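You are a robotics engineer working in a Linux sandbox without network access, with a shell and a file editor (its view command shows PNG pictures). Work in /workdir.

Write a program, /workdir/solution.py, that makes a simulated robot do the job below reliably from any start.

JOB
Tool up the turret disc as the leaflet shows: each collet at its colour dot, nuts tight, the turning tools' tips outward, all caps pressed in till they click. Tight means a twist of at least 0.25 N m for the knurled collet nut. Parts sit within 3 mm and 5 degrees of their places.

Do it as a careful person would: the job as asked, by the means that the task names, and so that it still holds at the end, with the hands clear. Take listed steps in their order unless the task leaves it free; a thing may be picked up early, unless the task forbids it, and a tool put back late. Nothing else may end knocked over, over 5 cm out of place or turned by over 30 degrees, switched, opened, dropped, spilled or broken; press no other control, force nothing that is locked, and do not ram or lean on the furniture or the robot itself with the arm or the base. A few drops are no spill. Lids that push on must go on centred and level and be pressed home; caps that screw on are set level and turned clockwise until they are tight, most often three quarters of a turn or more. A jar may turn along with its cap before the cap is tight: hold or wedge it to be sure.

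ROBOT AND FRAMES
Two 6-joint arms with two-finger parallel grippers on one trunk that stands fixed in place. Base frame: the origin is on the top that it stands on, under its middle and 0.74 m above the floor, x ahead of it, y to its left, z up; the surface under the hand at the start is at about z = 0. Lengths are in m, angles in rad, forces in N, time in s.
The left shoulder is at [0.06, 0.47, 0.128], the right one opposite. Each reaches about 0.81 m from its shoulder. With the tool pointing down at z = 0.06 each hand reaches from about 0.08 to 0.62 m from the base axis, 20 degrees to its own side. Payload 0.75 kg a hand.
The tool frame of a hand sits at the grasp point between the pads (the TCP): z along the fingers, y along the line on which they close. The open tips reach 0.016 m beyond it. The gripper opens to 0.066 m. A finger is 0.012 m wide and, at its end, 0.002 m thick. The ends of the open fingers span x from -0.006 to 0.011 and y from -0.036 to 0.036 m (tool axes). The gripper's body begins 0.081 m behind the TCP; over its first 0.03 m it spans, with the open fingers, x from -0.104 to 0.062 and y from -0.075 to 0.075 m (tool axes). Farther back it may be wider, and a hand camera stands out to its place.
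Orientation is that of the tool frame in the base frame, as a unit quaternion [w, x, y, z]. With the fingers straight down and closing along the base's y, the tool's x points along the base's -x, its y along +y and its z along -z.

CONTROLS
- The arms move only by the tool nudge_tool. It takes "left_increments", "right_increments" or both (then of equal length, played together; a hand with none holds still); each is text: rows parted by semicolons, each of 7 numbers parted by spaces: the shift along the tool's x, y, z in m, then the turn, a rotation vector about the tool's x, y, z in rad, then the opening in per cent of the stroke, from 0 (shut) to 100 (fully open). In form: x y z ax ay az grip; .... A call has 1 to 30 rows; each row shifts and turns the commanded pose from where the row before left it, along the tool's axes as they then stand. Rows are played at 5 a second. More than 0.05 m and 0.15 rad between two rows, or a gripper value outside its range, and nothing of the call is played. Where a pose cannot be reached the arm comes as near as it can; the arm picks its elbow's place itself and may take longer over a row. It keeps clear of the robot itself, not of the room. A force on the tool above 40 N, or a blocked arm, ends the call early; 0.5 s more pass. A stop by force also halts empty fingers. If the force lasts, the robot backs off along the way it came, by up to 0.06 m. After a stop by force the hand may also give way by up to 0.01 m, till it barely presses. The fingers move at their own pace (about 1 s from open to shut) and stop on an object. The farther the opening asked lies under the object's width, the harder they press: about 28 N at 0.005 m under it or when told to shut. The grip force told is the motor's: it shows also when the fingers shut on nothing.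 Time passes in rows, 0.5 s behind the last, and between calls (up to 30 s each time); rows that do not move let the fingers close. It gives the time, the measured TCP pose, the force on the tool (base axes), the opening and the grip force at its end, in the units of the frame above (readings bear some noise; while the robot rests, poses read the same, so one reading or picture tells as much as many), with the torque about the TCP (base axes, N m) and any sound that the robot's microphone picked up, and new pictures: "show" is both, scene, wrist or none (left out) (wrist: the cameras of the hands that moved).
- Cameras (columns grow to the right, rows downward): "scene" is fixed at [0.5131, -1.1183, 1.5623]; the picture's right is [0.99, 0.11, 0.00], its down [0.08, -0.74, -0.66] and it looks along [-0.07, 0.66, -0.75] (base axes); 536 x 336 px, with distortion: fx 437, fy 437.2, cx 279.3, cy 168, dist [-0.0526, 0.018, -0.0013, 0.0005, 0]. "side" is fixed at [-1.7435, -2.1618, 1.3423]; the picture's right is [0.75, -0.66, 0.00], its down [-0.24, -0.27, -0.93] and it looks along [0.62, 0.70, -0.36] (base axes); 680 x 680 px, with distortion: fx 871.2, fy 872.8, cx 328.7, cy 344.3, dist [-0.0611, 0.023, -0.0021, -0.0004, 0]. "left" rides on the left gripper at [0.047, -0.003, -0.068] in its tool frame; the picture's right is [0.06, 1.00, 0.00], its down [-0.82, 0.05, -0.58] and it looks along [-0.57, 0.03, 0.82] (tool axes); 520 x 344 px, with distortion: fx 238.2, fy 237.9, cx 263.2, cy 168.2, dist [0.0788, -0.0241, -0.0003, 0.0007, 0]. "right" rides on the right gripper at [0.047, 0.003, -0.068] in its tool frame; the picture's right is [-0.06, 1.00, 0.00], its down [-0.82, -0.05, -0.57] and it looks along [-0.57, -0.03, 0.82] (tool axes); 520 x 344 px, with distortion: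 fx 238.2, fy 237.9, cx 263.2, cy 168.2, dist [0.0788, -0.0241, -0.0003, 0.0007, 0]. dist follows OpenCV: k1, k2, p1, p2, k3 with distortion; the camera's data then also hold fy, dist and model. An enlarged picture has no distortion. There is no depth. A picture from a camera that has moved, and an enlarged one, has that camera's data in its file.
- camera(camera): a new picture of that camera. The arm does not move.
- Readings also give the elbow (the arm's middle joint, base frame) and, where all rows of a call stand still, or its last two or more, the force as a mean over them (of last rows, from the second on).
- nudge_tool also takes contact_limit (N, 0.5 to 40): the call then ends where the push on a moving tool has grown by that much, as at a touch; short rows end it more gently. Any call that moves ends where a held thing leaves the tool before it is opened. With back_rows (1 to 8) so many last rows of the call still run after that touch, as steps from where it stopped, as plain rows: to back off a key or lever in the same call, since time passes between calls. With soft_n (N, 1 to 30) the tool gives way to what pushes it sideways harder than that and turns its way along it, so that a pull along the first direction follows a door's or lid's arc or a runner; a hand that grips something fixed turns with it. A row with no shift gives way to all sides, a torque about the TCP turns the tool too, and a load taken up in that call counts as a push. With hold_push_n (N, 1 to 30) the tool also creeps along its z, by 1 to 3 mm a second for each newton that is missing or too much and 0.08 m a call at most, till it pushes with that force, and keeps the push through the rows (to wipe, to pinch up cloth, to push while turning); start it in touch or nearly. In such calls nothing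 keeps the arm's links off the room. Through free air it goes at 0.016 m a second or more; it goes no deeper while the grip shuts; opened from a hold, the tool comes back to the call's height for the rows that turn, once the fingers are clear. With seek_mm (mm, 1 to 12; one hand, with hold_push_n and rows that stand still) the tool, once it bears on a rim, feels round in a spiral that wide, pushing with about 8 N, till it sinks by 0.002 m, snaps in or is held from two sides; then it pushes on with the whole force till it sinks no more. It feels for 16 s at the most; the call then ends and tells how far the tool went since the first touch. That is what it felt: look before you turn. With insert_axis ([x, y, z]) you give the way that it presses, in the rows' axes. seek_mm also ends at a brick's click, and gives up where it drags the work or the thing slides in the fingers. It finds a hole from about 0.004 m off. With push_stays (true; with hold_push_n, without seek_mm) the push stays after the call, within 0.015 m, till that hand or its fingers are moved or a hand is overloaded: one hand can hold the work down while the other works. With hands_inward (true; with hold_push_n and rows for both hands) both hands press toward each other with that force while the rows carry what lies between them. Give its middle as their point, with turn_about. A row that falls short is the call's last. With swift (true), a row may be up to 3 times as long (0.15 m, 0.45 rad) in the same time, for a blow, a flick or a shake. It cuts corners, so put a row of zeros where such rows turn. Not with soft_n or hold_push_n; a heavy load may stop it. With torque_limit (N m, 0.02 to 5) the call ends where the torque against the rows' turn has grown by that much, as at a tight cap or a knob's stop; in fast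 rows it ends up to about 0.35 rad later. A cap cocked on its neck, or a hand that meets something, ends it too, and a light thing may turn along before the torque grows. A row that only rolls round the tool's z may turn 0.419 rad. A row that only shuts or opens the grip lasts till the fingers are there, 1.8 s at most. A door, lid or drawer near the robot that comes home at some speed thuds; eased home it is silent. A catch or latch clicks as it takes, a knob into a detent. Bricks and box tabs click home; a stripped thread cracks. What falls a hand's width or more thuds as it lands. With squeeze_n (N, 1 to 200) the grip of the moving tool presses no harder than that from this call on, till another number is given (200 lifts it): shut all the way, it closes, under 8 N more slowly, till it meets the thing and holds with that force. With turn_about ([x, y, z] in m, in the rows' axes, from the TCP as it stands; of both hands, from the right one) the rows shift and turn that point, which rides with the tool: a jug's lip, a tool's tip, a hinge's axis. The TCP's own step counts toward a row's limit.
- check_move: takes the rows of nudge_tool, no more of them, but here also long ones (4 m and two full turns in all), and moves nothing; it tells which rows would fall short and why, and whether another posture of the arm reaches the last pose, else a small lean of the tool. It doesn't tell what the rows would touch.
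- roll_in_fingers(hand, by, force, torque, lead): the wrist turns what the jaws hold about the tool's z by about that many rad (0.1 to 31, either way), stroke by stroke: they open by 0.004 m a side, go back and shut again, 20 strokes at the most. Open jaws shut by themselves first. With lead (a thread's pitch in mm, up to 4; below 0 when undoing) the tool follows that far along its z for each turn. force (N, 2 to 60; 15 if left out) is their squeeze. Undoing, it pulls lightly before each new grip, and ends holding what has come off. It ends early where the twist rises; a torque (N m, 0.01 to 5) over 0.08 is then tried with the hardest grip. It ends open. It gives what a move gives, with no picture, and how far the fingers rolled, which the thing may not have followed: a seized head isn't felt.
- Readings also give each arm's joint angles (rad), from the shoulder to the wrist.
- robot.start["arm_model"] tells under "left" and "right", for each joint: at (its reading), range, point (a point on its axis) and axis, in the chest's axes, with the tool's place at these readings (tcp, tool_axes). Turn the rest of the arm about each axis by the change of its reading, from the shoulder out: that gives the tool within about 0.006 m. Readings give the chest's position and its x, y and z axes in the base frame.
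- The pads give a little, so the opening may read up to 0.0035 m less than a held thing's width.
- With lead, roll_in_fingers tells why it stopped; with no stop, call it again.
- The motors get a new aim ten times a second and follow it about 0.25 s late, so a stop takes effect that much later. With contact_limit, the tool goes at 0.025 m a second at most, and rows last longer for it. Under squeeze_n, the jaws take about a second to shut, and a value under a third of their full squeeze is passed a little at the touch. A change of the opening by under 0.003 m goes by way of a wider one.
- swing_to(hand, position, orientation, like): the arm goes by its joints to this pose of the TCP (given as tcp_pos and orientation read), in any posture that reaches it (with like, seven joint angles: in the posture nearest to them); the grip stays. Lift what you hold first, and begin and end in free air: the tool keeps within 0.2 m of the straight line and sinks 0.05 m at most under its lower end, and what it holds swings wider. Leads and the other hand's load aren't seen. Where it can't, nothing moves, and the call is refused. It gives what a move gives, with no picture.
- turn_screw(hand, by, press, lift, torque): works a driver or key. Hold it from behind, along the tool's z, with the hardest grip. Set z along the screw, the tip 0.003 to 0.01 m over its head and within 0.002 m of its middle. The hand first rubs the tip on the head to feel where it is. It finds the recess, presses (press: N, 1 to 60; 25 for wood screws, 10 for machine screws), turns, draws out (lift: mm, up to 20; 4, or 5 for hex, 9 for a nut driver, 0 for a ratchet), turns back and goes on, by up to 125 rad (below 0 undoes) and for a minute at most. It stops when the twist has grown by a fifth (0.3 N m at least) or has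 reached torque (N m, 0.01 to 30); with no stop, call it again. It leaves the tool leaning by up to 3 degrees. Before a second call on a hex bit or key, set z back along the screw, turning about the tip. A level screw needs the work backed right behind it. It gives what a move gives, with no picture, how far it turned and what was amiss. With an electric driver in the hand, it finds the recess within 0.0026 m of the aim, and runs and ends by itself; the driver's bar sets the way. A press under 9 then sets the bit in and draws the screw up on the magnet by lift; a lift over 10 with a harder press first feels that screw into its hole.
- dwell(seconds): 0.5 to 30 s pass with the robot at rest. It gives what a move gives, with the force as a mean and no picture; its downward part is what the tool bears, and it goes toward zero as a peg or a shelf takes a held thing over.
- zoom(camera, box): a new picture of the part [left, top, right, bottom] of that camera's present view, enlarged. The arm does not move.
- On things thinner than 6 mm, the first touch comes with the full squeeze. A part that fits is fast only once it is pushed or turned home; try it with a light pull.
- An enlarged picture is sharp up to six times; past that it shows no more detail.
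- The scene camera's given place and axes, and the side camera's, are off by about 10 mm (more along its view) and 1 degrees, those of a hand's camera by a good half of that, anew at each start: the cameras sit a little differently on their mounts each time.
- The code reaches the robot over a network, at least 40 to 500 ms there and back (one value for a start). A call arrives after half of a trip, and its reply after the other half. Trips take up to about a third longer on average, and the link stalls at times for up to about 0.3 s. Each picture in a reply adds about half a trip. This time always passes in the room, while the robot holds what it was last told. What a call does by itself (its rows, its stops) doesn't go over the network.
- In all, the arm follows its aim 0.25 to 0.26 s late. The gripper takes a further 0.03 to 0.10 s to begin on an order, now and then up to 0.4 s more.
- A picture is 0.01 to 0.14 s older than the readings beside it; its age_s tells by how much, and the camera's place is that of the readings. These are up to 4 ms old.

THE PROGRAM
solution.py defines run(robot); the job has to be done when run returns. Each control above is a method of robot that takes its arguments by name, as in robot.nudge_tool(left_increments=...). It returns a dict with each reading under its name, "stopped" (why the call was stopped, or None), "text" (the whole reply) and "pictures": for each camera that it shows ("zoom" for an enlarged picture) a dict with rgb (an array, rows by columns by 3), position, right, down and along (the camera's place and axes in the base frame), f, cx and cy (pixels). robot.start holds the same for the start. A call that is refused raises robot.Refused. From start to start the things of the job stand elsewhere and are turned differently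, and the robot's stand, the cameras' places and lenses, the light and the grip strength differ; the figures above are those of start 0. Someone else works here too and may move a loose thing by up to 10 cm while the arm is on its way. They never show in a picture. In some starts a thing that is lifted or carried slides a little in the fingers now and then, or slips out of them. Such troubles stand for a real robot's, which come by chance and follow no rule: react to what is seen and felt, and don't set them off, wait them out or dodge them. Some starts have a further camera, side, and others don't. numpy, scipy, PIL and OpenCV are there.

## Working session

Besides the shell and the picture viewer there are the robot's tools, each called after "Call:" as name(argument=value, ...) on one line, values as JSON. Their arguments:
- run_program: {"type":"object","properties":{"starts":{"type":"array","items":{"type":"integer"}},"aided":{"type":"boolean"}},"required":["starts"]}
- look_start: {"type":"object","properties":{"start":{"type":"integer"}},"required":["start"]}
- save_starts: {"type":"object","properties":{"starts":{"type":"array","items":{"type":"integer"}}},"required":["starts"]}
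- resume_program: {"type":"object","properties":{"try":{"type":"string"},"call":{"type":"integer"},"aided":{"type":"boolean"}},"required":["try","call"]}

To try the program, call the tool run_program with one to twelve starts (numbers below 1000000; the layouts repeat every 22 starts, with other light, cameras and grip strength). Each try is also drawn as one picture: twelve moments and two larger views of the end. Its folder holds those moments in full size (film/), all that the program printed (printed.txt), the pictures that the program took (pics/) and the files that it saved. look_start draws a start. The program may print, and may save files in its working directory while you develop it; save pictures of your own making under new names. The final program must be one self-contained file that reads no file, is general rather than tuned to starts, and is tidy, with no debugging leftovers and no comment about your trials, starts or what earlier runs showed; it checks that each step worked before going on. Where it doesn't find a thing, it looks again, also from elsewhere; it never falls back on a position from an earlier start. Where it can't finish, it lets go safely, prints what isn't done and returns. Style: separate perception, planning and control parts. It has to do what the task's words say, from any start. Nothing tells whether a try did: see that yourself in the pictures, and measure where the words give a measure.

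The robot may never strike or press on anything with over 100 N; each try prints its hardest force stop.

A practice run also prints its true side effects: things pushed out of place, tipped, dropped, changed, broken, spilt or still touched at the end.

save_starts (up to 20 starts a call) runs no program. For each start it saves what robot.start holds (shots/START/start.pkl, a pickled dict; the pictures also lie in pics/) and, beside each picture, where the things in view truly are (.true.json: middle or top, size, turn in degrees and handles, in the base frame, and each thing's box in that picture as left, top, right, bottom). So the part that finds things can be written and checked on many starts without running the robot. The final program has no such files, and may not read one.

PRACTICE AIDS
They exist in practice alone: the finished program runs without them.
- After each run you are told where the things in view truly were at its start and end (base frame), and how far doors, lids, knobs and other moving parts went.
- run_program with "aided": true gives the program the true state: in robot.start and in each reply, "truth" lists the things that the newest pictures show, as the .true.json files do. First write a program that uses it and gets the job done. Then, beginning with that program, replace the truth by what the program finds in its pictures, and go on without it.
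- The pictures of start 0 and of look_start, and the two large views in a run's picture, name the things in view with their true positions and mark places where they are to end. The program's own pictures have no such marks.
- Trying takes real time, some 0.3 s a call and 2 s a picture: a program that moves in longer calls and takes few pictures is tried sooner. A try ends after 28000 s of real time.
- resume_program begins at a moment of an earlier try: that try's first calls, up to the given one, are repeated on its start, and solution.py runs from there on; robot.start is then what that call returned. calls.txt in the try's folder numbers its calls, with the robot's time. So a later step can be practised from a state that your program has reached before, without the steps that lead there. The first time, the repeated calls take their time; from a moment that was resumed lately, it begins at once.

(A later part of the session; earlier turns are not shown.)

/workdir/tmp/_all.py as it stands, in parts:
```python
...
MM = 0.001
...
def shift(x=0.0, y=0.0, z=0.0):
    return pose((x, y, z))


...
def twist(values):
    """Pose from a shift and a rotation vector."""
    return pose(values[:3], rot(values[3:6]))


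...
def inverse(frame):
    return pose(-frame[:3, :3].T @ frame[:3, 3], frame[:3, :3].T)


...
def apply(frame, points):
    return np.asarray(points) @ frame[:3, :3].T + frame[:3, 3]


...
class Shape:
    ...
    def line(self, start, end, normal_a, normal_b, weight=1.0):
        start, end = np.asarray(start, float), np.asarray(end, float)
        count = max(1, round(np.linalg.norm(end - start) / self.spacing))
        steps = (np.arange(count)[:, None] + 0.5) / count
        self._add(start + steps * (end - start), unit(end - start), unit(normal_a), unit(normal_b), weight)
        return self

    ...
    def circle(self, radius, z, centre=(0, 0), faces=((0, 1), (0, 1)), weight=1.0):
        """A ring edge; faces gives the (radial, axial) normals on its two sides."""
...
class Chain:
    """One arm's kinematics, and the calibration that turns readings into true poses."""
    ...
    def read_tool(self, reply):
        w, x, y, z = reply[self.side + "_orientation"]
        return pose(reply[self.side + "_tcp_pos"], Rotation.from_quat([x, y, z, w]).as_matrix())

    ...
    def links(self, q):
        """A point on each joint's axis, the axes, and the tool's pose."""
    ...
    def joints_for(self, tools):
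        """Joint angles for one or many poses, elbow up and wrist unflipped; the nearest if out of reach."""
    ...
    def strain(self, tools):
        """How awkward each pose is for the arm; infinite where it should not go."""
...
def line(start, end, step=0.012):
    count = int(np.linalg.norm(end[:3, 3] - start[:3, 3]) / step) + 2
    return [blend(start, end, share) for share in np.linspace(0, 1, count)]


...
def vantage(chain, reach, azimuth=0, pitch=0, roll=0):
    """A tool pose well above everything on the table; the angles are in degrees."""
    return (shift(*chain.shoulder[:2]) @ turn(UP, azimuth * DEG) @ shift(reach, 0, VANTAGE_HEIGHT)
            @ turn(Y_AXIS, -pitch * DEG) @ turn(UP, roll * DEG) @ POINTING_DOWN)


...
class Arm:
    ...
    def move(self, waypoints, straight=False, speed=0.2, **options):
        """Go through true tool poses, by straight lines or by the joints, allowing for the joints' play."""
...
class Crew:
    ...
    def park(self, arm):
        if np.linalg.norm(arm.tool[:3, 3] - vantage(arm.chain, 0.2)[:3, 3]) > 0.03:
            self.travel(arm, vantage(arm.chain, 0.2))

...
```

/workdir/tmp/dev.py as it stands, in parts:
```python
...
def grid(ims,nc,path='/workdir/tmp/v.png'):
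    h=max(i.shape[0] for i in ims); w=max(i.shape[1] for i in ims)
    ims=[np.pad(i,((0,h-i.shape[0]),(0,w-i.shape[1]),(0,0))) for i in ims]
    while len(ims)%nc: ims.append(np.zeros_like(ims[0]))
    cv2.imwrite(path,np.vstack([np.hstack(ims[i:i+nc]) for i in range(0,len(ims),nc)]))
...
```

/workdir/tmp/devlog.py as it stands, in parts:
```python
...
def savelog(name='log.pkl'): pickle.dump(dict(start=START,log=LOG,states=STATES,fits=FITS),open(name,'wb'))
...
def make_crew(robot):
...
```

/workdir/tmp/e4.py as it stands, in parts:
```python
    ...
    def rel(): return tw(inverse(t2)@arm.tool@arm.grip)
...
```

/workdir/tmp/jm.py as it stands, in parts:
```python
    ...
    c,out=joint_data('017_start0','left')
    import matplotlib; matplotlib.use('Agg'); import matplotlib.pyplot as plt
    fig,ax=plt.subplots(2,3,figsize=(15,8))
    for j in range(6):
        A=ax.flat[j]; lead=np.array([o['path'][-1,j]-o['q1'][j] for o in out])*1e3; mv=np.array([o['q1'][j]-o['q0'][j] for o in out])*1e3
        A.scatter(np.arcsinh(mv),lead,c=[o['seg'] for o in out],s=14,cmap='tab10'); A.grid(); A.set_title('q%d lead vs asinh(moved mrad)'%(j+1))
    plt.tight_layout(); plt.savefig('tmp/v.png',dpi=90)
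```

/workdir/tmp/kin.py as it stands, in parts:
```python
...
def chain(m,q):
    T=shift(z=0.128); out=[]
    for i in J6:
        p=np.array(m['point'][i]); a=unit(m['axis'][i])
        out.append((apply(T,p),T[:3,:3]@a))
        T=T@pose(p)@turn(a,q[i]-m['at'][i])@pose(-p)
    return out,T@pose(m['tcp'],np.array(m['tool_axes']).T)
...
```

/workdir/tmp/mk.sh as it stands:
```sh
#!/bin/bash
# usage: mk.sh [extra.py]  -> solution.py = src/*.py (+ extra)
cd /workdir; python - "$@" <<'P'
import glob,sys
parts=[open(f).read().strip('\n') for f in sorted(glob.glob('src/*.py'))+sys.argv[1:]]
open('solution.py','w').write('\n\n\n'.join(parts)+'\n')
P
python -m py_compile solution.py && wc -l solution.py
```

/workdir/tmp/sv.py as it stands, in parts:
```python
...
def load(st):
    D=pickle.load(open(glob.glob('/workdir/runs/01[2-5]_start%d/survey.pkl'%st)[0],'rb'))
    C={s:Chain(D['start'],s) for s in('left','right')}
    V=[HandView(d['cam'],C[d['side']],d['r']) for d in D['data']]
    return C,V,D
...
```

View /workdir/tmp/v.png

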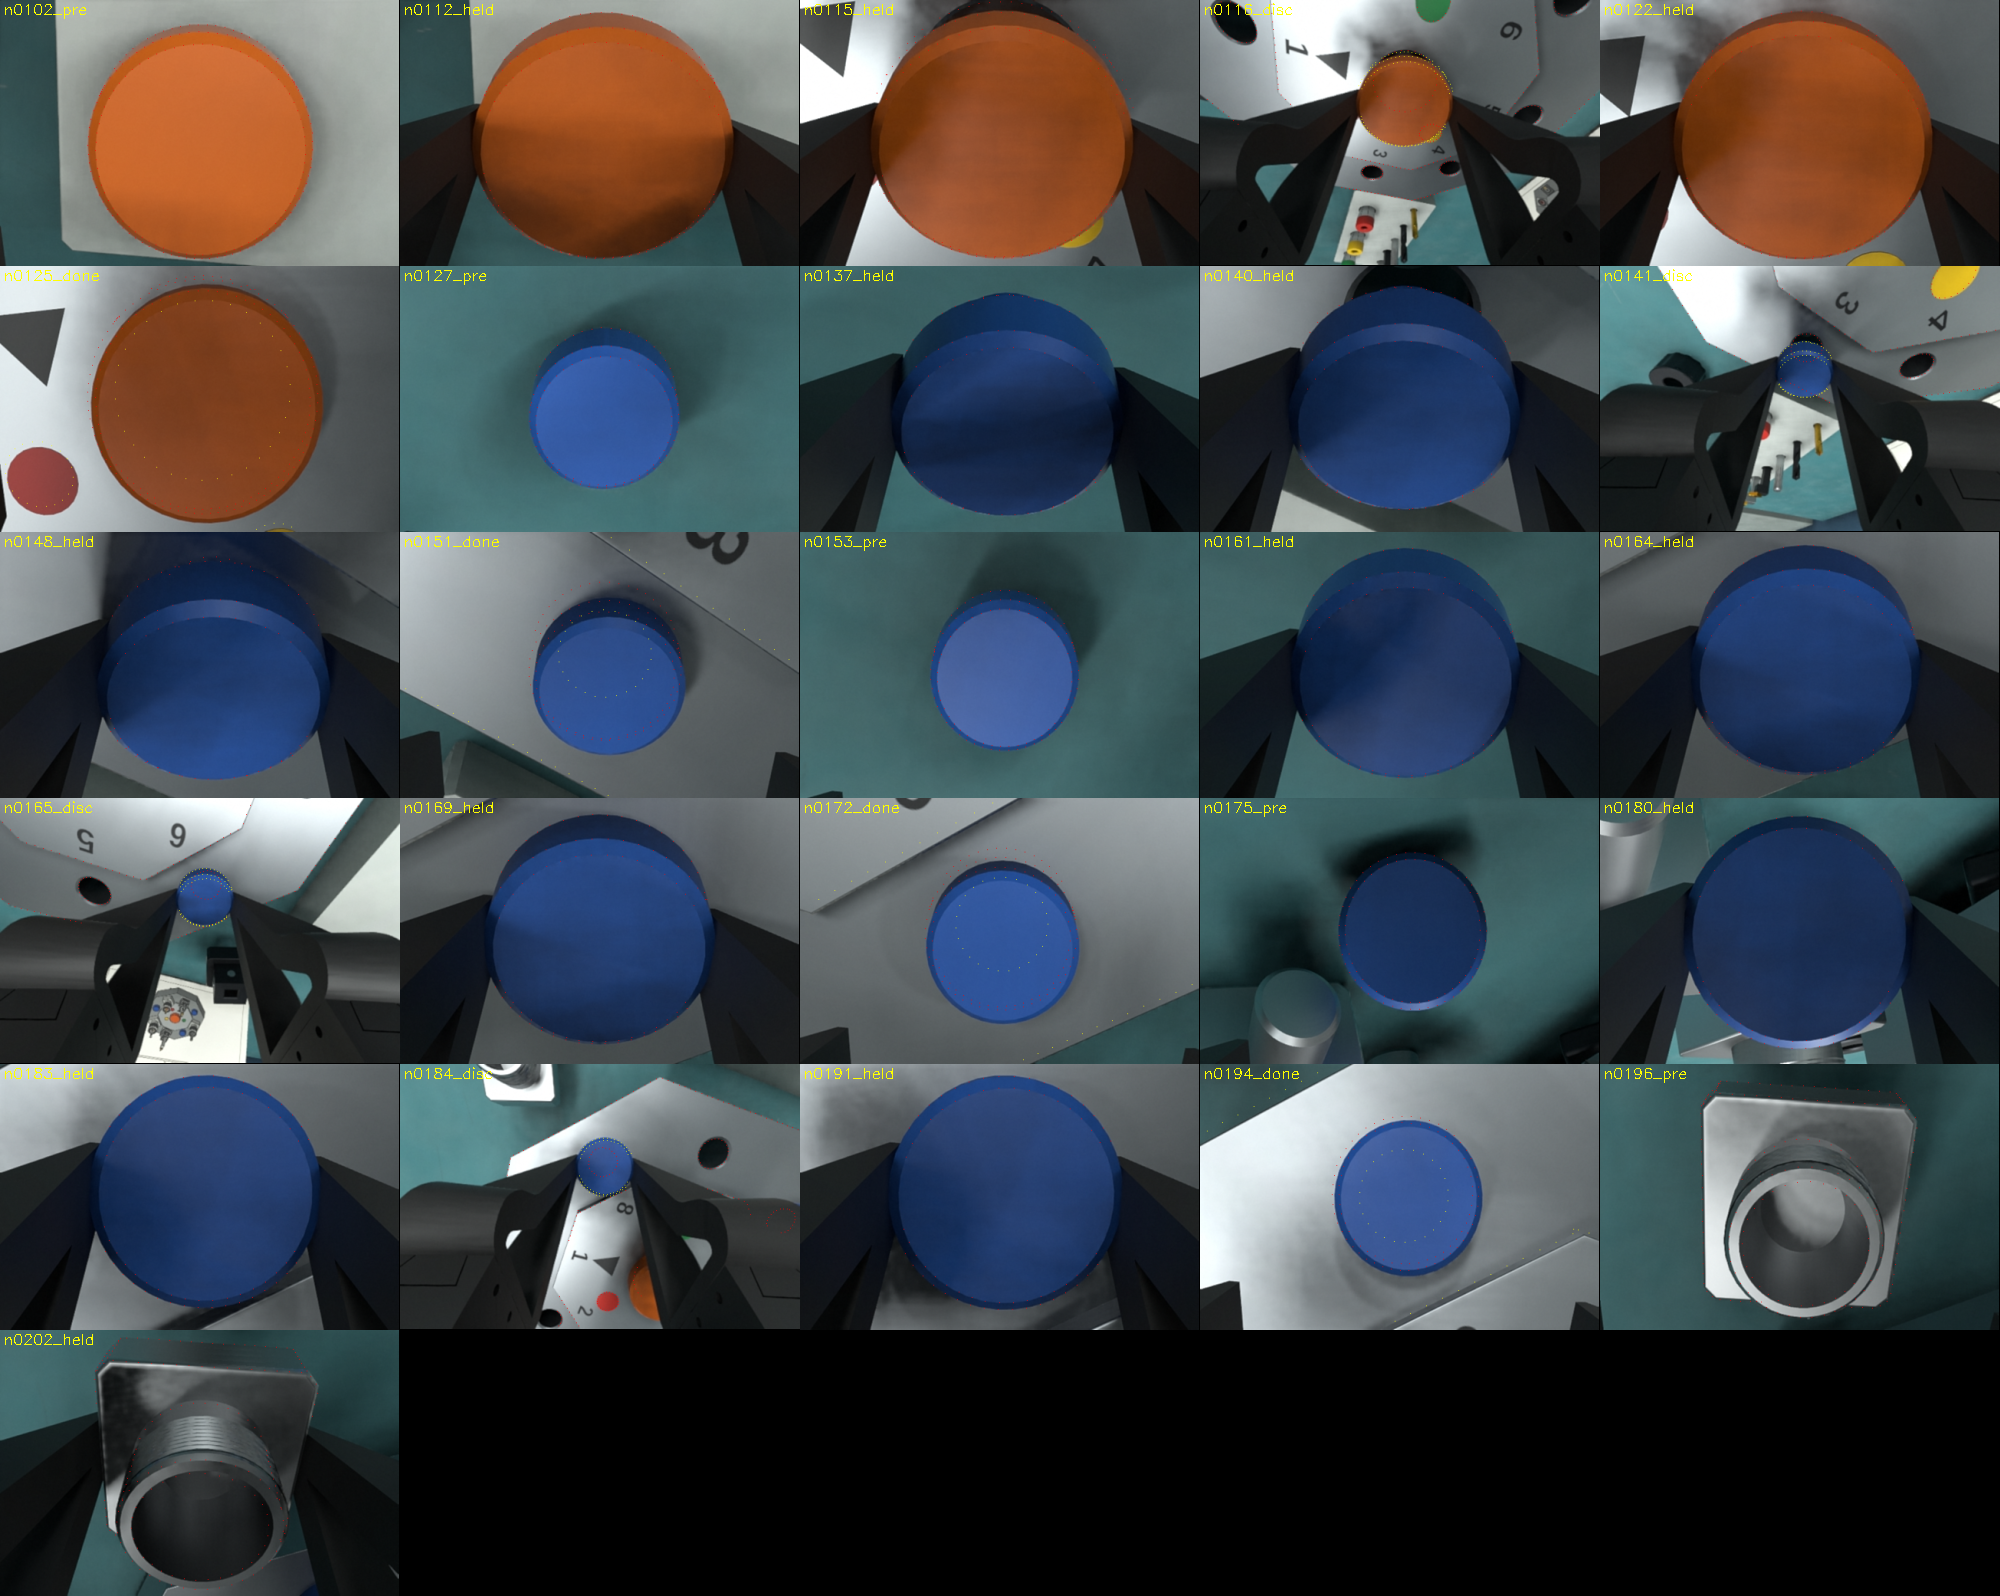

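```bash
cd /workdir && cat >> tmp/dev.py <<'P'
def scatter(x,y,c=None,title='',size=(400,300),xl=None,yl=None):
    x,y=np.asarray(x,float),np.asarray(y,float); im=np.full((size[1],size[0],3),255,np.uint8)
    xl=xl or(x.min(),x.max()); yl=yl or(y.min(),y.max())
    P=lambda a,b:(int(25+(a-xl[0])/(xl[1]-xl[0]+1e-9)*(size[0]-35)),int(size[1]-15-(b-yl[0])/(yl[1]-yl[0]+1e-9)*(size[1]-35)))
    for lim,ax in((xl,0),(yl,1)):
        st=10**np.floor(np.log10((lim[1]-lim[0])/2.5+1e-9)); st*=(5 if (lim[1]-lim[0])/st>16 else 2 if (lim[1]-lim[0])/st>8 else 1)
        for t in np.arange(np.ceil(lim[0]/st),lim[1]/st)*st:
            a,b=(P(t,yl[0]),P(t,yl[1])) if ax==0 else (P(xl[0],t),P(xl[1],t)); cv2.line(im,a,b,(120,120,120) if abs(t)<1e-9 else(225,225,225)); cv2.putText(im,'%g'%round(t,4),(a[0]-8,a[1]+12) if ax==0 else(0,a[1]+4),0,.35,(0,0,0))
    cols=[(200,0,0),(0,0,220),(0,150,0),(0,150,220),(180,0,180),(150,150,0),(0,0,0)]
    for i in range(len(x)): cv2.circle(im,P(x[i],y[i]),2,cols[0 if c is None else int(c[i])%7],-1)
    cv2.putText(im,title,(30,12),0,.45,(0,0,0)); return im
P
python - <<'P'
s=open('/workdir/tmp/jm.py').read(); s=s[:s.index("    import matplotlib")]
s+='''    ims=[]
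    for j in range(6):
        lead=np.array([o['path'][-1,j]-o['q1'][j] for o in out])*1e3; mv=np.array([o['q1'][j]-o['q0'][j] for o in out])*1e3
        ims.append(scatter(np.arcsinh(mv),lead,[o['seg'] for o in out],'q%d lead vs asinh(moved mrad)'%(j+1)))
    grid(ims,3)
'''
open('/workdir/tmp/jm.py','w').write(s)
P
python tmp/jm.py && echo ok
```

```text
ok
```

View /workdir/tmp/v.png

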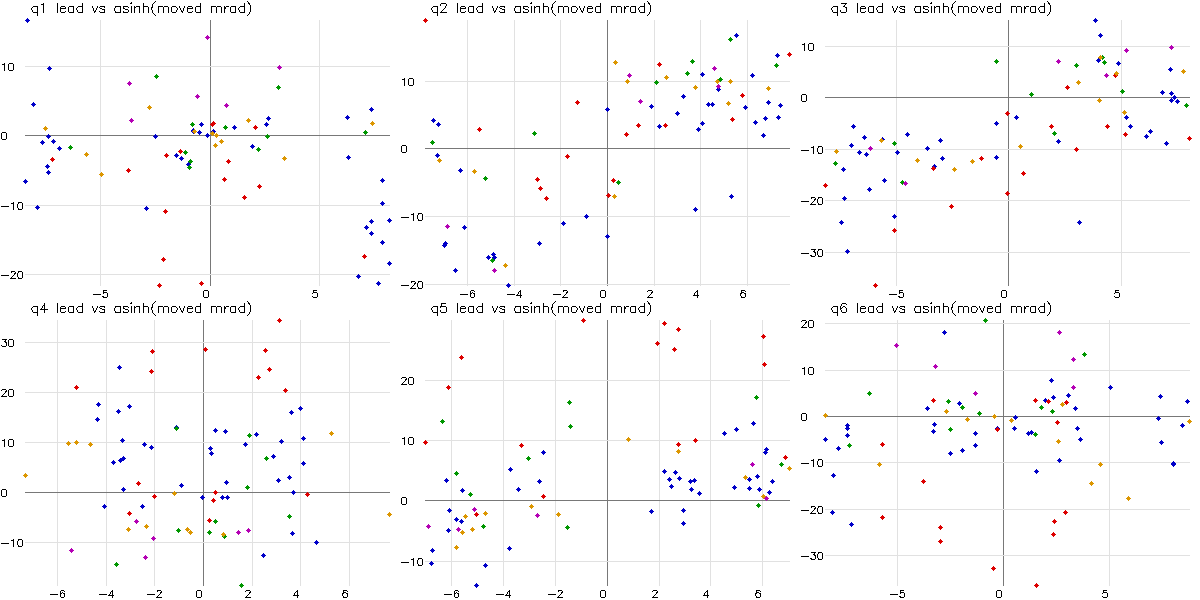

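```bash
cd /workdir && cat > tmp/jm2.py <<'P'
exec(open('/workdir/tmp/dev.py').read())
from scipy.optimize import least_squares
def segs(run,side):
    D=pickle.load(open('/workdir/runs/%s/log.pkl'%run,'rb')); st=D['start']
    c=Chain(st,side); base=c.read_tool(st); rel=np.eye(4); prev=st; out=[]; seg=0
    for e in D['log']:
        ctl,a,r,p=e[-4:]
        if 't' not in r: continue
        if side+'_increments' in a:
            path=[rel]
            for row in a[side+'_increments'].split(';'): rel=rel@twist(np.array(row.split(),float)); path.append(rel)
            if r['stopped'] or 'hold_push_n' in a: base=c.read_tool(r); rel=np.eye(4); seg+=1
            else: out.append(dict(n=e[0],seg=seg,base=base,path=np.array(path),q0=c.joints_for(c.read_tool(prev)),q1=c.joints_for(c.read_tool(r)),dt=r['t']-prev['t'],ff=r[side+'_finger_force'],F=r[side+'_wrist_force']))
        prev=r
    return c,out
def torques(c,q):
    points, axes, tool = c.links(q); shoulder, elbow, wrist = points[1:4]
    centres = np.array([shoulder, 0.4 * shoulder + 0.6 * elbow, 0.65 * elbow + 0.35 * wrist,0.15 * elbow + 0.85 * wrist, 0.75 * wrist + 0.25 * tool[:3, 3],apply(tool, (-0.01, 0, -0.09))])
    weights = np.array([0, 7.7, 3.1, 4.0, 2.0, 6.4]); carried = np.cumsum(weights[::-1])[::-1, None]
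    moments = np.cumsum((centres * weights[:, None])[::-1], axis=0)[::-1] - points * carried
    return moments[:, 0] * axes[:, 1] - moments[:, 1] * axes[:, 0]
if __name__=='__main__':
    c,out=segs(sys.argv[1],'left'); ns=out[-1]['seg']+1
    tq=np.array([torques(c,o['q1']) for o in out]); q1=np.array([o['q1'] for o in out]); q0=np.array([o['q0'] for o in out])
    qa=np.array([c.joints_for(o['base']@o['path'][-min(3,len(o['path']))]) for o in out]); qb=np.array([c.joints_for(o['base']@o['path'][-1]) for o in out])
    sg=np.sign(qb-qa); ok=(np.abs(q1-q0)>0.004)&(np.sign(q1-q0)==sg)
    def lead(x): 
        off=[twist(x[24+6*k:30+6*k]*1e-3) for k in range(ns)]
        return (c.joints_for(np.array([o['base']@off[o['seg']]@o['path'][-1] for o in out]))-q1)*1e3
    def res(x): return np.r_[(lead(x)-sg*(x[:6]+x[6:12]*np.abs(tq))-x[12:18]*tq)[ok],x[24:]*.03,x[6:24]*.3]
    x=least_squares(res,np.zeros(24+6*ns),loss='soft_l1',f_scale=2).x; print(x.reshape(-1,6)); L=lead(x)-x[12:18]*tq
    R=L-sg*(x[:6]+x[6:12]*np.abs(tq)); print([round(float(R[ok[:,j],j].std()),1) for j in range(6)], np.abs(tq).mean(0))
    grid([scatter(np.arcsinh((q1-q0)[:,j]*1e3),L[:,j],[0 if not ok[i,j] else 1+(len(o['path'])>2) for i,o in enumerate(out)],'q%d lead vs asinh(moved mrad)'%(j+1)) for j in range(6)],3)
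P
python tmp/jm2.py 017_start0
```

```text
[[  2.338   3.329   3.298   1.779   3.362   2.116]
 [  0.      1.264   1.713   0.485   2.21   -0.895]
 [ -0.     -2.33   -2.714  -7.357 -10.275  -0.783]
 [ -0.     -0.     -0.      0.      0.     -0.   ]
 [  0.084   0.005  -5.862  13.5   -12.135   0.261]
 [ -0.8     2.784 -10.412 -10.066 -28.338  -4.852]
 [ -5.714   1.409 -12.428  -3.937 -27.574  -1.1  ]
 [ -1.395  -2.262  -9.235  16.29  -13.554   0.641]
 [ -0.538   0.667  -6.686 -12.549 -12.429  -6.29 ]]
[2.7, 2.7, 4.7, 2.5, 3.7, 3.5] [0.    5.343 3.523 0.063 0.125 0.005]
```

View /workdir/tmp/v.png

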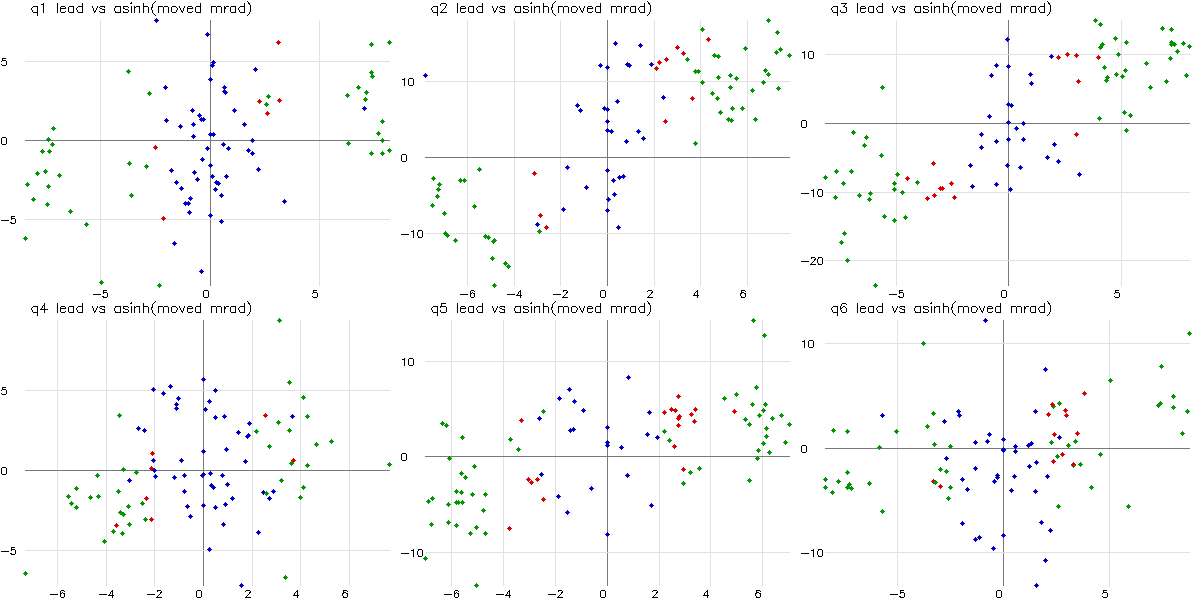

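```bash
cd /workdir && cat > tmp/jm3.py <<'P'
exec(open('/workdir/tmp/jm2.py').read().split("if __name__")[0])
D=pickle.load(open('/workdir/runs/%s/log.pkl'%sys.argv[1],'rb')); c,out=segs(sys.argv[1],'left'); R={e[0]:e[3] for e in D['log']}
def tau(r):
    q=c.joints_for(c.read_tool(r)); P,A,T=c.links(q); return -(np.cross(A,T[:3,3]-P)@r['left_wrist_force']+A@r['left_wrist_torque'])
t1=np.array([tau(R[o['n']]) for o in out]); mv=np.array([o['q1']-o['q0'] for o in out])*1e3
ims=[scatter(np.arcsinh(mv[:,j]),t1[:,j],[len(o['path'])>2 for o in out],'q%d torque vs asinh(moved)'%(j+1)) for j in range(6)]
# short moves: change of lead vs change of torque
X=[];Y=[]
for a,b in zip(out,out[1:]):
    if b['n']-a['n']<=3 and a['seg']==b['seg'] and np.abs(b['q1']-b['q0']).max()<0.12:
        T0=c.links(b['q0'])[2]; d=c.joints_for(T0@inverse(b['path'][0])@b['path'][-1])-b['q0']
        X.append(tau(R[b['n']])-tau(R[a['n']])); Y.append((d-(b['q1']-b['q0']))*1e3)
X,Y=np.array(X),np.array(Y); print((X*Y).sum(0)/(X*X).sum(0),(Y*Y).sum(0)/(X*Y).sum(0))
ims+=[scatter(X[:,j],Y[:,j],None,'q%d dlead vs dtorque'%(j+1),(400,220)) for j in range(6)]
grid(ims,3)
P
python tmp/jm3.py 017_start0
```

```text
[ 1.715  0.618  3.37  -0.78  -2.379 40.563] [  25.83    52.467    4.442 -440.197   -9.456  294.897]
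```

View /workdir/tmp/v.png

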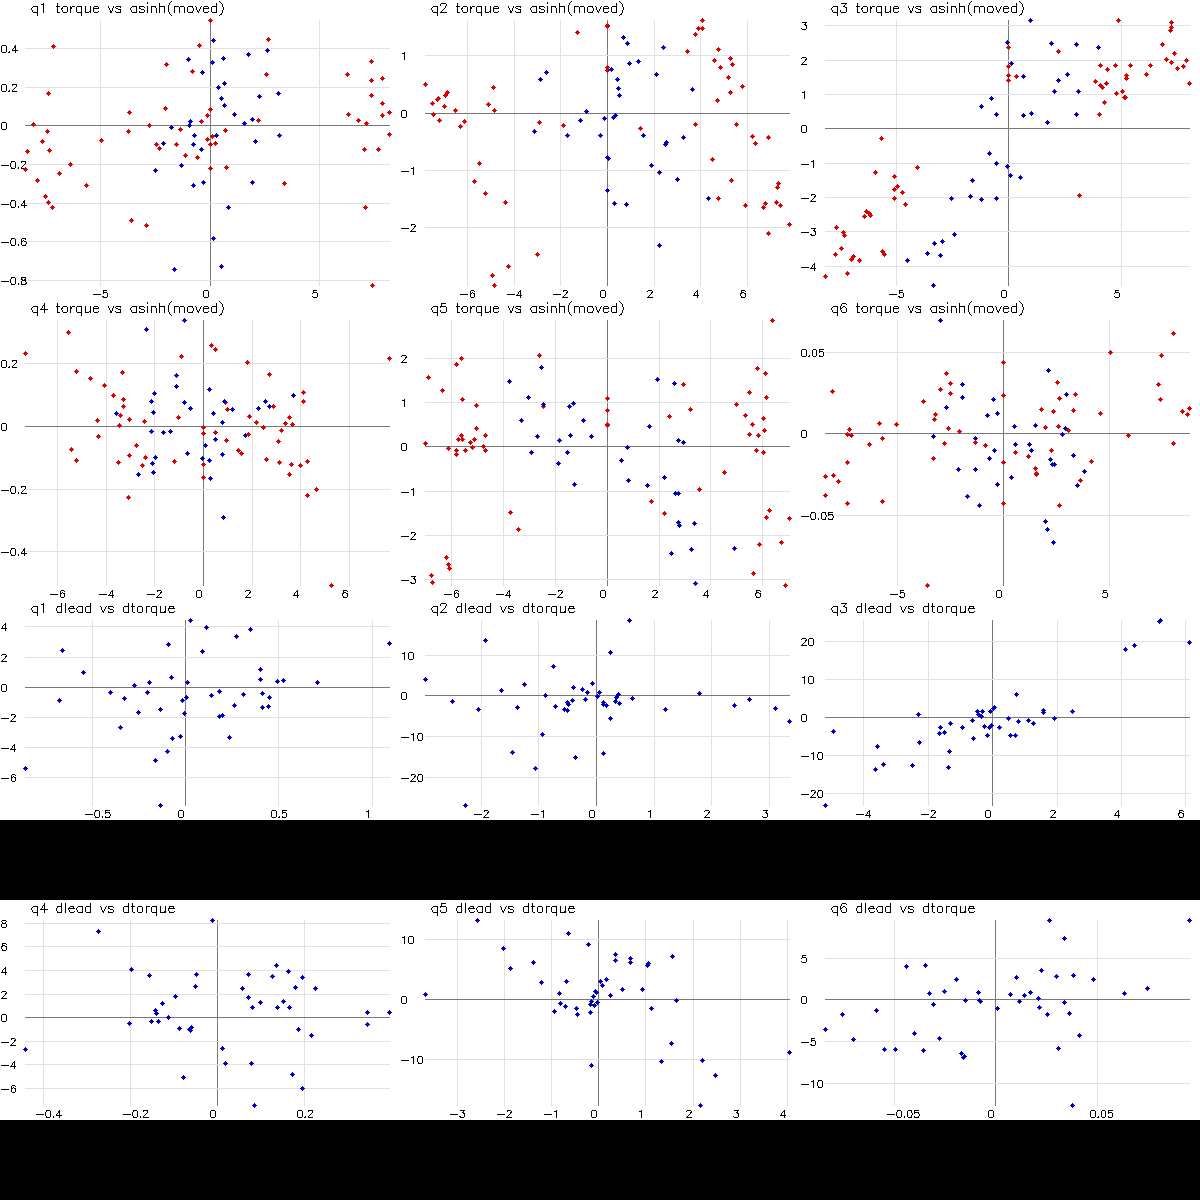

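```bash
cd /workdir && cat > tmp/e5.py <<'P'
def run(robot):
    crew,_=make_crew(robot); a=crew.arms[0]; a.move([shift(z=.07)@a.tool],straight=True); crew.park(crew.arms[1])
    Arm.PLAY=np.array([2.4,12,9,2.2,3.8,2.4])*1e-3; P=np.array([0,0,.045]); OUT={}
    for kick,gain in((0.0,1),(0.4,1),(0.8,1),(0.4,.6),(0.8,.6)):
        Arm.KICK=kick; rng=np.random.default_rng(0); E=[]
        for i in range(10):
            T=shift(z=-.08)@vantage(a.chain,rng.uniform(.33,.52),rng.uniform(-65,-40),rng.uniform(0,25),rng.uniform(-60,60))
            if not np.isfinite(a.chain.strain(shift(z=.05)@T)): continue
            a.move([shift(z=.05)@T]); a.move([shift(z=.022)@T],straight=True,speed=.06); e=[]
            for h in(.016,.012,.009,.0065,.004,.002,0,-.002):
                err=apply(shift(z=h)@T,P)-apply(a.tool,P); e.append(err)
                a.move([shift(*(err*(gain,gain,1)))@a.tool],straight=True,speed=.03)
            E.append(e)
        E=np.array(E)/MM; L=np.hypot(E[...,0],E[...,1]); print(kick,gain,'rms',np.sqrt((L**2).mean(0)).round(2).tolist(),'max',L.max(0),'dz sd',E[...,2].std(0))
    savelog()
P
tmp/mk.sh tmp/devlog.py tmp/e5.py
```

```text
1810 solution.py
```

Call:
run_program(starts=[0,1])

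```text
start 0: the program ran to its end; ended at 590 s after 502 calls; force stops 0; side effects: none; picture: runs/018_start0/film.png
truly, at the start (base frame, m): collet holder middle [0.351, 0.59, 0.037], turned -6.0 degrees; red collet middle [0.386, -0.119, 0.038], turned -90.0 degrees; gold spot drill middle [0.452, -0.098, 0.037], turned -90.0 degrees; collet holder middle [0.215, 0.288, 0.023], turned 144.0 degrees; yellow collet middle [0.386, -0.194, 0.038], turned -90.0 degrees; black twist drill middle [0.452, -0.146, 0.042], turned -90.0 degrees; collet holder middle [0.226, 0.214, 0.037], turned -161.0 degrees; green collet middle [0.386, -0.269, 0.038], turned -90.0 degrees; silver reamer middle [0.452, -0.194, 0.041], turned -90.0 degrees; turning holder middle [0.626, 0.483, 0.037], turned 120.0 degrees; black facing tool middle [0.443, -0.242, 0.039], turned -90.0 degrees; turning holder middle [0.532, 0.228, 0.037], turned -162.0 degrees; silver threading tool middle [0.444, -0.29, 0.039], turned -90.0 degrees; knurled collet nut middle [0.208, 0.031, 0.013], turned -90.0 degrees; knurled collet nut middle [0.293, -0.125, 0.013], turned 59.0 degrees; knurled collet nut middle [0.248, -0.215, 0.013], turned 95.0 degrees
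truly, at the end (base frame, m): collet holder middle [0.351, 0.59, 0.037], turned -6.0 degrees; red collet middle [0.386, -0.119, 0.038], turned -90.0 degrees; collet holder middle [0.215, 0.288, 0.023], turned 144.0 degrees; yellow collet middle [0.386, -0.194, 0.038], turned -90.0 degrees; black twist drill middle [0.452, -0.146, 0.042], turned -90.0 degrees; collet holder middle [0.226, 0.214, 0.037], turned -161.0 degrees; green collet middle [0.386, -0.269, 0.038], turned -90.0 degrees; silver reamer middle [0.452, -0.194, 0.041], turned -90.0 degrees; turning holder middle [0.626, 0.483, 0.037], turned 120.0 degrees; black facing tool middle [0.443, -0.242, 0.039], turned -90.0 degrees; turning holder middle [0.532, 0.228, 0.037], turned -162.0 degrees; silver threading tool middle [0.444, -0.29, 0.039], turned -90.0 degrees; knurled collet nut middle [0.208, 0.031, 0.013], turned -90.0 degrees; knurled collet nut middle [0.293, -0.125, 0.013], turned 59.0 degrees; knurled collet nut middle [0.248, -0.215, 0.013], turned 95.0 degrees; blue blanking cap middle [0.126, 0.239, 0.012], turned 167.0 degrees
0.0 1 rms [2.3, 1.23, 0.97, 0.74, 0.74, 0.69, 0.68, 0.49] max [2.8 2.4 1.6 1.6 1.6 1.1 1.3 0.7] dz sd [3.8 2.3 1.3 1.  1.4 1.1 0.4 0.7]
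0.4 1 rms [1.51, 0.77, 0.75, 0.77, 0.64, 0.86, 0.83, 0.79] max [2.  1.3 1.3 1.7 1.4 1.9 1.6 1.4] dz sd [2.2 0.7 1.  0.5 1.3 1.  1.3 1.1]
0.8 1 rms [2.04, 1.4, 0.95, 0.97, 1.13, 0.77, 0.98, 0.57] max [5.1 3.6 1.5 1.8 2.4 1.4 1.8 0.9] dz sd [1.9 1.5 1.  1.1 1.2 1.3 1.6 0.8]
0.4 0.6 rms [1.75, 1.8, 1.4, 1.21, 1.27, 1.02, 0.95, 0.63] max [3.4 4.  2.4 2.6 2.8 2.6 2.3 1.2] dz sd [2.4 1.  0.9 1.1 1.  0.7 0.8 0.7]
0.8 0.6 rms [1.94, 1.49, 1.4, 1.11, 1.23, 1.06, 0.99, 1.23] max [4.  3.  3.3 2.  2.4 2.  1.9 3.2] dz sd [2.6 1.  1.2 1.1 1.1 0.8 1.6 1. ]

start 1: the program ran to its end; ended at 576 s after 502 calls; force stops 0; side effects: none; picture: runs/018_start1/film.png
truly, at the start (base frame, m): collet holder middle [0.293, 0.531, 0.037], turned 135.0 degrees; red collet middle [0.31, -0.167, 0.038], turned -73.0 degrees; gold spot drill middle [0.366, -0.128, 0.037], turned -73.0 degrees; collet holder middle [0.092, 0.189, 0.037], turned -68.0 degrees; yellow collet middle [0.332, -0.239, 0.038], turned -73.0 degrees; black twist drill middle [0.381, -0.174, 0.042], turned -73.0 degrees; collet holder middle [0.498, 0.437, 0.037], turned 160.0 degrees; green collet middle [0.354, -0.311, 0.038], turned -73.0 degrees; silver reamer middle [0.395, -0.219, 0.041], turned -73.0 degrees; turning holder middle [0.451, 0.201, 0.037], turned -72.0 degrees; black facing tool middle [0.401, -0.268, 0.039], turned -73.0 degrees; turning holder middle [0.184, 0.2, 0.037], turned 93.0 degrees; silver threading tool middle [0.416, -0.314, 0.039], turned -73.0 degrees; knurled collet nut middle [0.091, -0.08, 0.013], turned 152.0 degrees; knurled collet nut middle [0.037, -0.201, 0.013], turned 91.0 degrees; knurled collet nut middle [0.128, -0.256, 0.013], turned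 -170.0 degrees
truly, at the end (base frame, m): collet holder middle [0.293, 0.531, 0.037], turned 135.0 degrees; red collet middle [0.31, -0.167, 0.038], turned -73.0 degrees; gold spot drill middle [0.366, -0.128, 0.037], turned -73.0 degrees; collet holder middle [0.092, 0.189, 0.037], turned -68.0 degrees; yellow collet middle [0.332, -0.239, 0.038], turned -73.0 degrees; black twist drill middle [0.381, -0.174, 0.042], turned -73.0 degrees; collet holder middle [0.498, 0.437, 0.037], turned 160.0 degrees; green collet middle [0.354, -0.311, 0.038], turned -73.0 degrees; silver reamer middle [0.395, -0.219, 0.041], turned -73.0 degrees; turning holder middle [0.451, 0.201, 0.037], turned -72.0 degrees; black facing tool middle [0.401, -0.268, 0.039], turned -73.0 degrees; turning holder middle [0.184, 0.2, 0.037], turned 93.0 degrees; silver threading tool middle [0.416, -0.314, 0.039], turned -73.0 degrees; knurled collet nut middle [0.091, -0.08, 0.013], turned 152.0 degrees; knurled collet nut middle [0.037, -0.201, 0.013], turned 91.0 degrees; knurled collet nut middle [0.128, -0.256, 0.013], turned -170.0 degrees
0.0 1 rms [2.46, 1.48, 0.9, 0.86, 0.86, 0.82, 0.91, 0.93] max [4.7 2.5 1.5 1.4 1.6 1.4 1.5 1.4] dz sd [4.  2.1 1.3 1.7 1.7 1.5 1.2 1.2]
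0.4 1 rms [2.35, 1.56, 1.42, 1.05, 0.86, 0.89, 0.96, 0.91] max [3.6 2.8 2.4 1.6 1.5 1.3 1.8 1.2] dz sd [3.1 1.9 0.7 1.6 1.  0.9 1.  1.2]
0.8 1 rms [1.79, 1.29, 0.91, 0.84, 1.04, 1.01, 0.88, 1.08] max [2.9 2.5 1.8 1.4 1.8 1.8 1.3 2.8] dz sd [2.4 0.8 1.2 1.1 1.1 1.7 1.3 1.8]
0.4 0.6 rms [2.26, 1.56, 1.39, 0.99, 0.85, 0.8, 0.89, 0.89] max [4.4 2.9 2.8 2.1 1.5 1.3 1.5 1.7] dz sd [3.2 1.6 0.8 0.7 1.4 0.9 0.7 0.9]
0.8 0.6 rms [2.24, 2.08, 1.99, 1.7, 1.6, 1.25, 1.24, 1.17] max [4.5 5.4 4.5 3.6 3.6 1.7 1.9 1.8] dz sd [2.6 0.8 0.7 1.3 1.7 1.1 1.  1.2]
```

```bash
cd /workdir && cat > tmp/jm4.py <<'P'
exec(open('/workdir/tmp/jm2.py').read().split("if __name__")[0])
c,out=segs('018_start0','left'); np.set_printoptions(precision=1)
for o in out[3:11]+out[13:21]+out[23:31]:
    T0=c.links(o['q0'])[2]; d=c.joints_for(T0@inverse(o['path'][0])@o['path'][-1])-o['q0']
    T1=c.links(o['q1'])[2]
    print(o['n'],len(o['path'])-1,'cmd',d*1e3,'got',(o['q1']-o['q0'])*1e3,'| xyz cmd',((T0@inverse(o['path'][0])@o['path'][-1])-T0)[:3,3]*1e3,'got',(T1-T0)[:3,3]*1e3)
P
python tmp/jm4.py
```

```text
5 1 cmd [ 2.3 -7.9 11.9 -0.   0.9  2.3] got [ 0.4 -3.7  5.3 -0.   0.4  0.4] | xyz cmd [-0.6  3.   0. ] got [-0.5  1.2  0.1]
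6 1 cmd [  1.9  -5.1  16.6  -0.  -15.3   1.8] got [-0.1 -4.6 16.5 -0.  -5.9 -0.2] | xyz cmd [ 0.7  0.4 -2.6] got [-1.   1.5 -2.8]
7 2 cmd [ 2.1 15.4  4.2 -0.  -7.7  2. ] got [  5.5   0.2   9.5  -2.  -17.7   2.4] | xyz cmd [ 2.2 -1.7 -8.2] got [ 2.9 -0.7 -2.9]
8 1 cmd [ -2.4  -9.7  21.3   0.  -15.1  -4.5] got [-1.4 -0.1 13.9  2.  -7.8 -1.1] | xyz cmd [-1.6  0.6 -1.9] got [-0.5  0.4 -4.1]
9 1 cmd [-2.1 -1.7  5.3 -0.  -3.6 -2.2] got [ 0.8 -0.8  1.5 -2.  -2.8  0.5] | xyz cmd [-1.  -0.2 -0.8] got [ 0.1 -0.2 -0.1]
10 1 cmd [ -1.9  -4.1  15.3  -0.  -11.2  -1.9] got [-1.  -0.6 14.4 -0.  -9.8  1.7] | xyz cmd [-1.1  0.1 -2.7] got [-0.6  0.1 -4. ]
11 1 cmd [-0.9 -0.5  3.1 -0.  -2.6 -0.9] got [-2.9 -0.2  1.   2.  -2.8 -2.7] | xyz cmd [-0.4 -0.2 -0.7] got [-0.6 -0.8 -0.2]
12 1 cmd [  1.3  -3.3  13.4  -0.  -10.1   1.5] got [ 0.6 -1.8 15.4 -2.  -9.7  0.4] | xyz cmd [ 0.2  0.7 -2.5] got [-0.5  0.6 -3.8]
15 2 cmd [ -0.1 -15.   49.3  -0.  -34.3   0.1] got [  0.6 -17.2  51.1  -0.7 -36.6   0.7] | xyz cmd [-2.   1.8 -8.2] got [-2.   2.  -7.6]
16 1 cmd [ -0.3  -1.9  18.1   0.1 -16.2  -0.2] got [-0.6  1.2  7.7  0.1 -8.9 -0.5] | xyz cmd [-0.1 -0.1 -4.6] got [ 0.3 -0.6 -2.8]
17 1 cmd [  0.2  -4.2  22.1  -0.1 -17.9   2.2] got [  1.5  -4.3  25.1  -1.6 -19.1   1.6] | xyz cmd [-0.4  0.5 -4.8] got [-0.4  0.9 -5.7]
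18 1 cmd [-0.6  0.9  3.9  0.1 -4.8 -0.5] got [-0.5 -1.8  8.5  1.3 -8.4 -0.6] | xyz cmd [ 0.1 -0.4 -1.6] got [-0.  -0.  -1.7]
19 1 cmd [-0.7  0.5  7.3  0.2 -8.8 -0.7] got [ 0.1  1.1  7.8 -0.  -8.9  0.1] | xyz cmd [ 0.2 -0.6 -2.3] got [ 0.4 -0.3 -2.8]
20 1 cmd [-0.8 -1.1  6.9  0.2 -6.9 -0.8] got [ 0.6 -2.3 10.4 -0.2 -8.   0.6] | xyz cmd [-0.2 -0.3 -1.5] got [-0.2  0.5 -2.1]
21 1 cmd [-1.3  0.7  6.6  0.4 -6.9 -1.3] got [-0.8 -1.6  5.4  0.9 -8.2 -0.9] | xyz cmd [-0.2 -0.6 -2.3] got [ 0.2 -0.5 -0.7]
22 1 cmd [ -0.9  -2.   13.8   0.2 -13.9  -0.8] got [ -2.7  -0.3   9.4   1.9 -11.   -2.6] | xyz cmd [-0.2 -0.3 -3.2] got [-0.3 -1.  -2.6]
25 2 cmd [ -3.2   7.5  16.3   2.7 -17.   -3.8] got [  0.3   1.   21.3  -1.8 -20.    0.6] | xyz cmd [ 0.3 -1.4 -8.1] got [-0.1 -0.2 -6.9]
26 1 cmd [-0.6  8.  -1.   0.2 -8.  -0.6] got [ 0.6 -1.5  3.5 -1.2 -7.8  0.8] | xyz cmd [ 1.8 -1.9 -2.6] got [ 0.5 -0.4 -0.1]
27 2 cmd [ -0.5   5.1  21.5   0.2 -18.5  -0.5] got [ -0.4  10.2   9.6   1.1 -14.   -0.6] | xyz cmd [-0.1 -0.2 -8.9] got [ 1.5 -1.3 -7. ]
28 1 cmd [-0.7 -0.6  4.1  0.2 -3.5 -0.7] got [-1.4 -0.7  2.6  2.6 -2.2 -1.9] | xyz cmd [-0.3 -0.1 -1. ] got [-0.2  0.  -0.5]
29 1 cmd [ -0.5  -0.1  10.1   0.2 -10.1  -0.6] got [-1.7  1.9  5.1 -1.4 -4.5 -0.2] | xyz cmd [-0.2 -0.1 -3. ] got [-0.6 -0.8 -2.4]
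30 1 cmd [ 2.9  0.   8.5 -1.4 -8.6  4.1] got [-0.6  0.3 10.8  0.9 -7.2 -0.8] | xyz cmd [ 0.6  0.8 -2.6] got [-0.6  0.4 -3.6]
31 1 cmd [ 2.6  2.9 -0.5 -1.  -2.4  2.8] got [ 2.4 -0.1  2.3 -1.5 -6.1  2.7] | xyz cmd [ 1.3  0.2 -0.9] got [ 1.   0.1 -0.4]
32 1 cmd [ 0.7  0.3  8.2 -0.2 -8.5  0.7] got [-0.   1.2  6.6  0.  -7.7 -0. ] | xyz cmd [ 0.2  0.2 -2.6] got [ 0.2 -0.2 -2.4]
```

```bash
cd /workdir && cat > tmp/jm5.py <<'P'
exec(open('/workdir/tmp/jm2.py').read().split("if __name__")[0])
np.set_printoptions(precision=1)
for run in sys.argv[1:]:
    c,out=segs(run,'left'); ns=out[-1]['seg']+1
    tq=np.array([torques(c,o['q1']) for o in out]); q1=np.array([o['q1'] for o in out]); q0=np.array([o['q0'] for o in out])
    qa=np.array([c.joints_for(o['base']@o['path'][-min(3,len(o['path']))]) for o in out]); qb=np.array([c.joints_for(o['base']@o['path'][-1]) for o in out])
    sg=np.sign(qb-qa); ok=(np.abs(q1-q0)>0.006)&(np.sign(q1-q0)==sg); seg=np.array([o['seg'] for o in out])
    B=np.array([o['base'] for o in out]); Pp=np.array([o['path'][-1] for o in out])
    for mode in 'ABC':
        def lead(x):
            X=x[18:].reshape(2,ns,6)
            off=np.array([twist(v*1e-3*(mode!='B')) for v in X[0]])
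            return (c.joints_for(B@off[seg]@Pp)-q1)*1e3+X[1][seg]*(mode!='A')
        def res(x): return np.r_[(lead(x)-sg*(x[:6]+x[6:12]*np.abs(tq))-x[12:18]*tq)[ok],x[18:]*.05,x[6:18]*.3]
        x=least_squares(res,np.zeros(18+12*ns),loss='soft_l1',f_scale=2).x
        R=lead(x)-x[12:18]*tq-sg*(x[:6]+x[6:12]*np.abs(tq)); print(run,mode,[round(float(R[ok[:,j],j].std()),1) for j in range(6)],x[:18].reshape(3,6).tolist().__repr__()[:0],x[:6],x[7:9],x[13:17]); 
        if mode=='C': print(x[18:].reshape(2,ns,6).transpose(1,0,2).reshape(ns,12))
P
python tmp/jm5.py 017_start0 018_start0 018_start1
```

```text
017_start0 A [2.4, 2.7, 4.7, 2.7, 3.7, 3.6]  [2.3 3.1 3.  1.8 3.6 2.1] [1.3 1.8] [-2.3 -2.7 -7.4 -9.9]
017_start0 B [7.1, 4.6, 5.9, 8.8, 5.5, 7.4]  [-2.3  2.5 13.4  1.1  2.5  1.8] [ 1.4 -1.7] [-1.5  2.9 29.1 -3.6]
017_start0 C [2.2, 2.7, 4.5, 2.7, 3.6, 3.5]  [2.2 3.9 5.2 1.8 3.7 2.2] [1.3 1.1] [-2.6  1.6 -2.8 -8.1]
[[  0.2   0.1  -5.6  13.7 -11.6   0.3  -0.2  -1.9  15.    0.6   1.1  -0.5]
 [ -1.1   0.  -10.2 -10.4 -32.3  -5.3   2.9   5.8   4.4   1.7   8.9   6.8]
 [ -6.2  -0.4 -10.2   3.9 -27.8  -2.9   0.4  -7.5  14.8   9.6   6.7  -1.8]
 [ -1.6  -1.5  -7.4  12.8 -13.1   0.   -0.7  -3.9  10.8  -0.5   1.7   2.5]
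 [  0.2  -0.7  -6.7 -11.2  -7.9 -10.2   4.7  -0.7  15.7  -1.3  -6.1  10. ]]
018_start0 A [2.6, 3.2, 4.4, 3.0, 4.3, 3.5]  [ 1.4  5.8 12.7  0.5  5.5  2.7] [ 0.9 -0.8] [-2.6 -2.5 -3.8 -8.7]
018_start0 B [3.0, 3.3, 4.6, 4.7, 4.5, 4.0]  [ 0.6  6.2 10.4 -0.8  5.3  2.8] [ 0.8 -0.2] [ -3.3 -17.6   0.2   1.6]
018_start0 C [2.6, 3.2, 4.4, 3.0, 4.3, 3.5]  [ 1.5  5.6 11.5  0.7  5.5  2.8] [ 0.9 -0.5] [-2.5 -4.6 -4.7 -8.3]
[[ -0.5   0.9  -7.3  16.6 -13.2   0.7   0.1   2.1  -8.9  -1.3   0.1  -1.2]]
018_start1 A [3.2, 4.1, 6.1, 2.0, 4.8, 3.9]  [ 3.2  2.2 11.2  1.3  5.4  4.1] [ 1.7 -0.7] [ -2.9  -1.9  -0.  -16.2]
018_start1 B [3.9, 4.1, 6.4, 4.7, 5.1, 4.4]  [ 1.4  1.9 23.6 -0.1  5.1  3.7] [ 1.7 -3.8] [ -3.  -10.7   3.4  -3.8]
018_start1 C [3.2, 4.1, 6.1, 2.1, 4.8, 3.8]  [ 3.5  1.  21.7  1.4  5.5  4.2] [ 1.9 -3.3] [ -2.2   5.4  -0.2 -17.5]
[[  0.3   0.7 -10.8  22.  -16.4  -0.4   0.2   6.   32.8   0.7  -2.8   0.1]]
```

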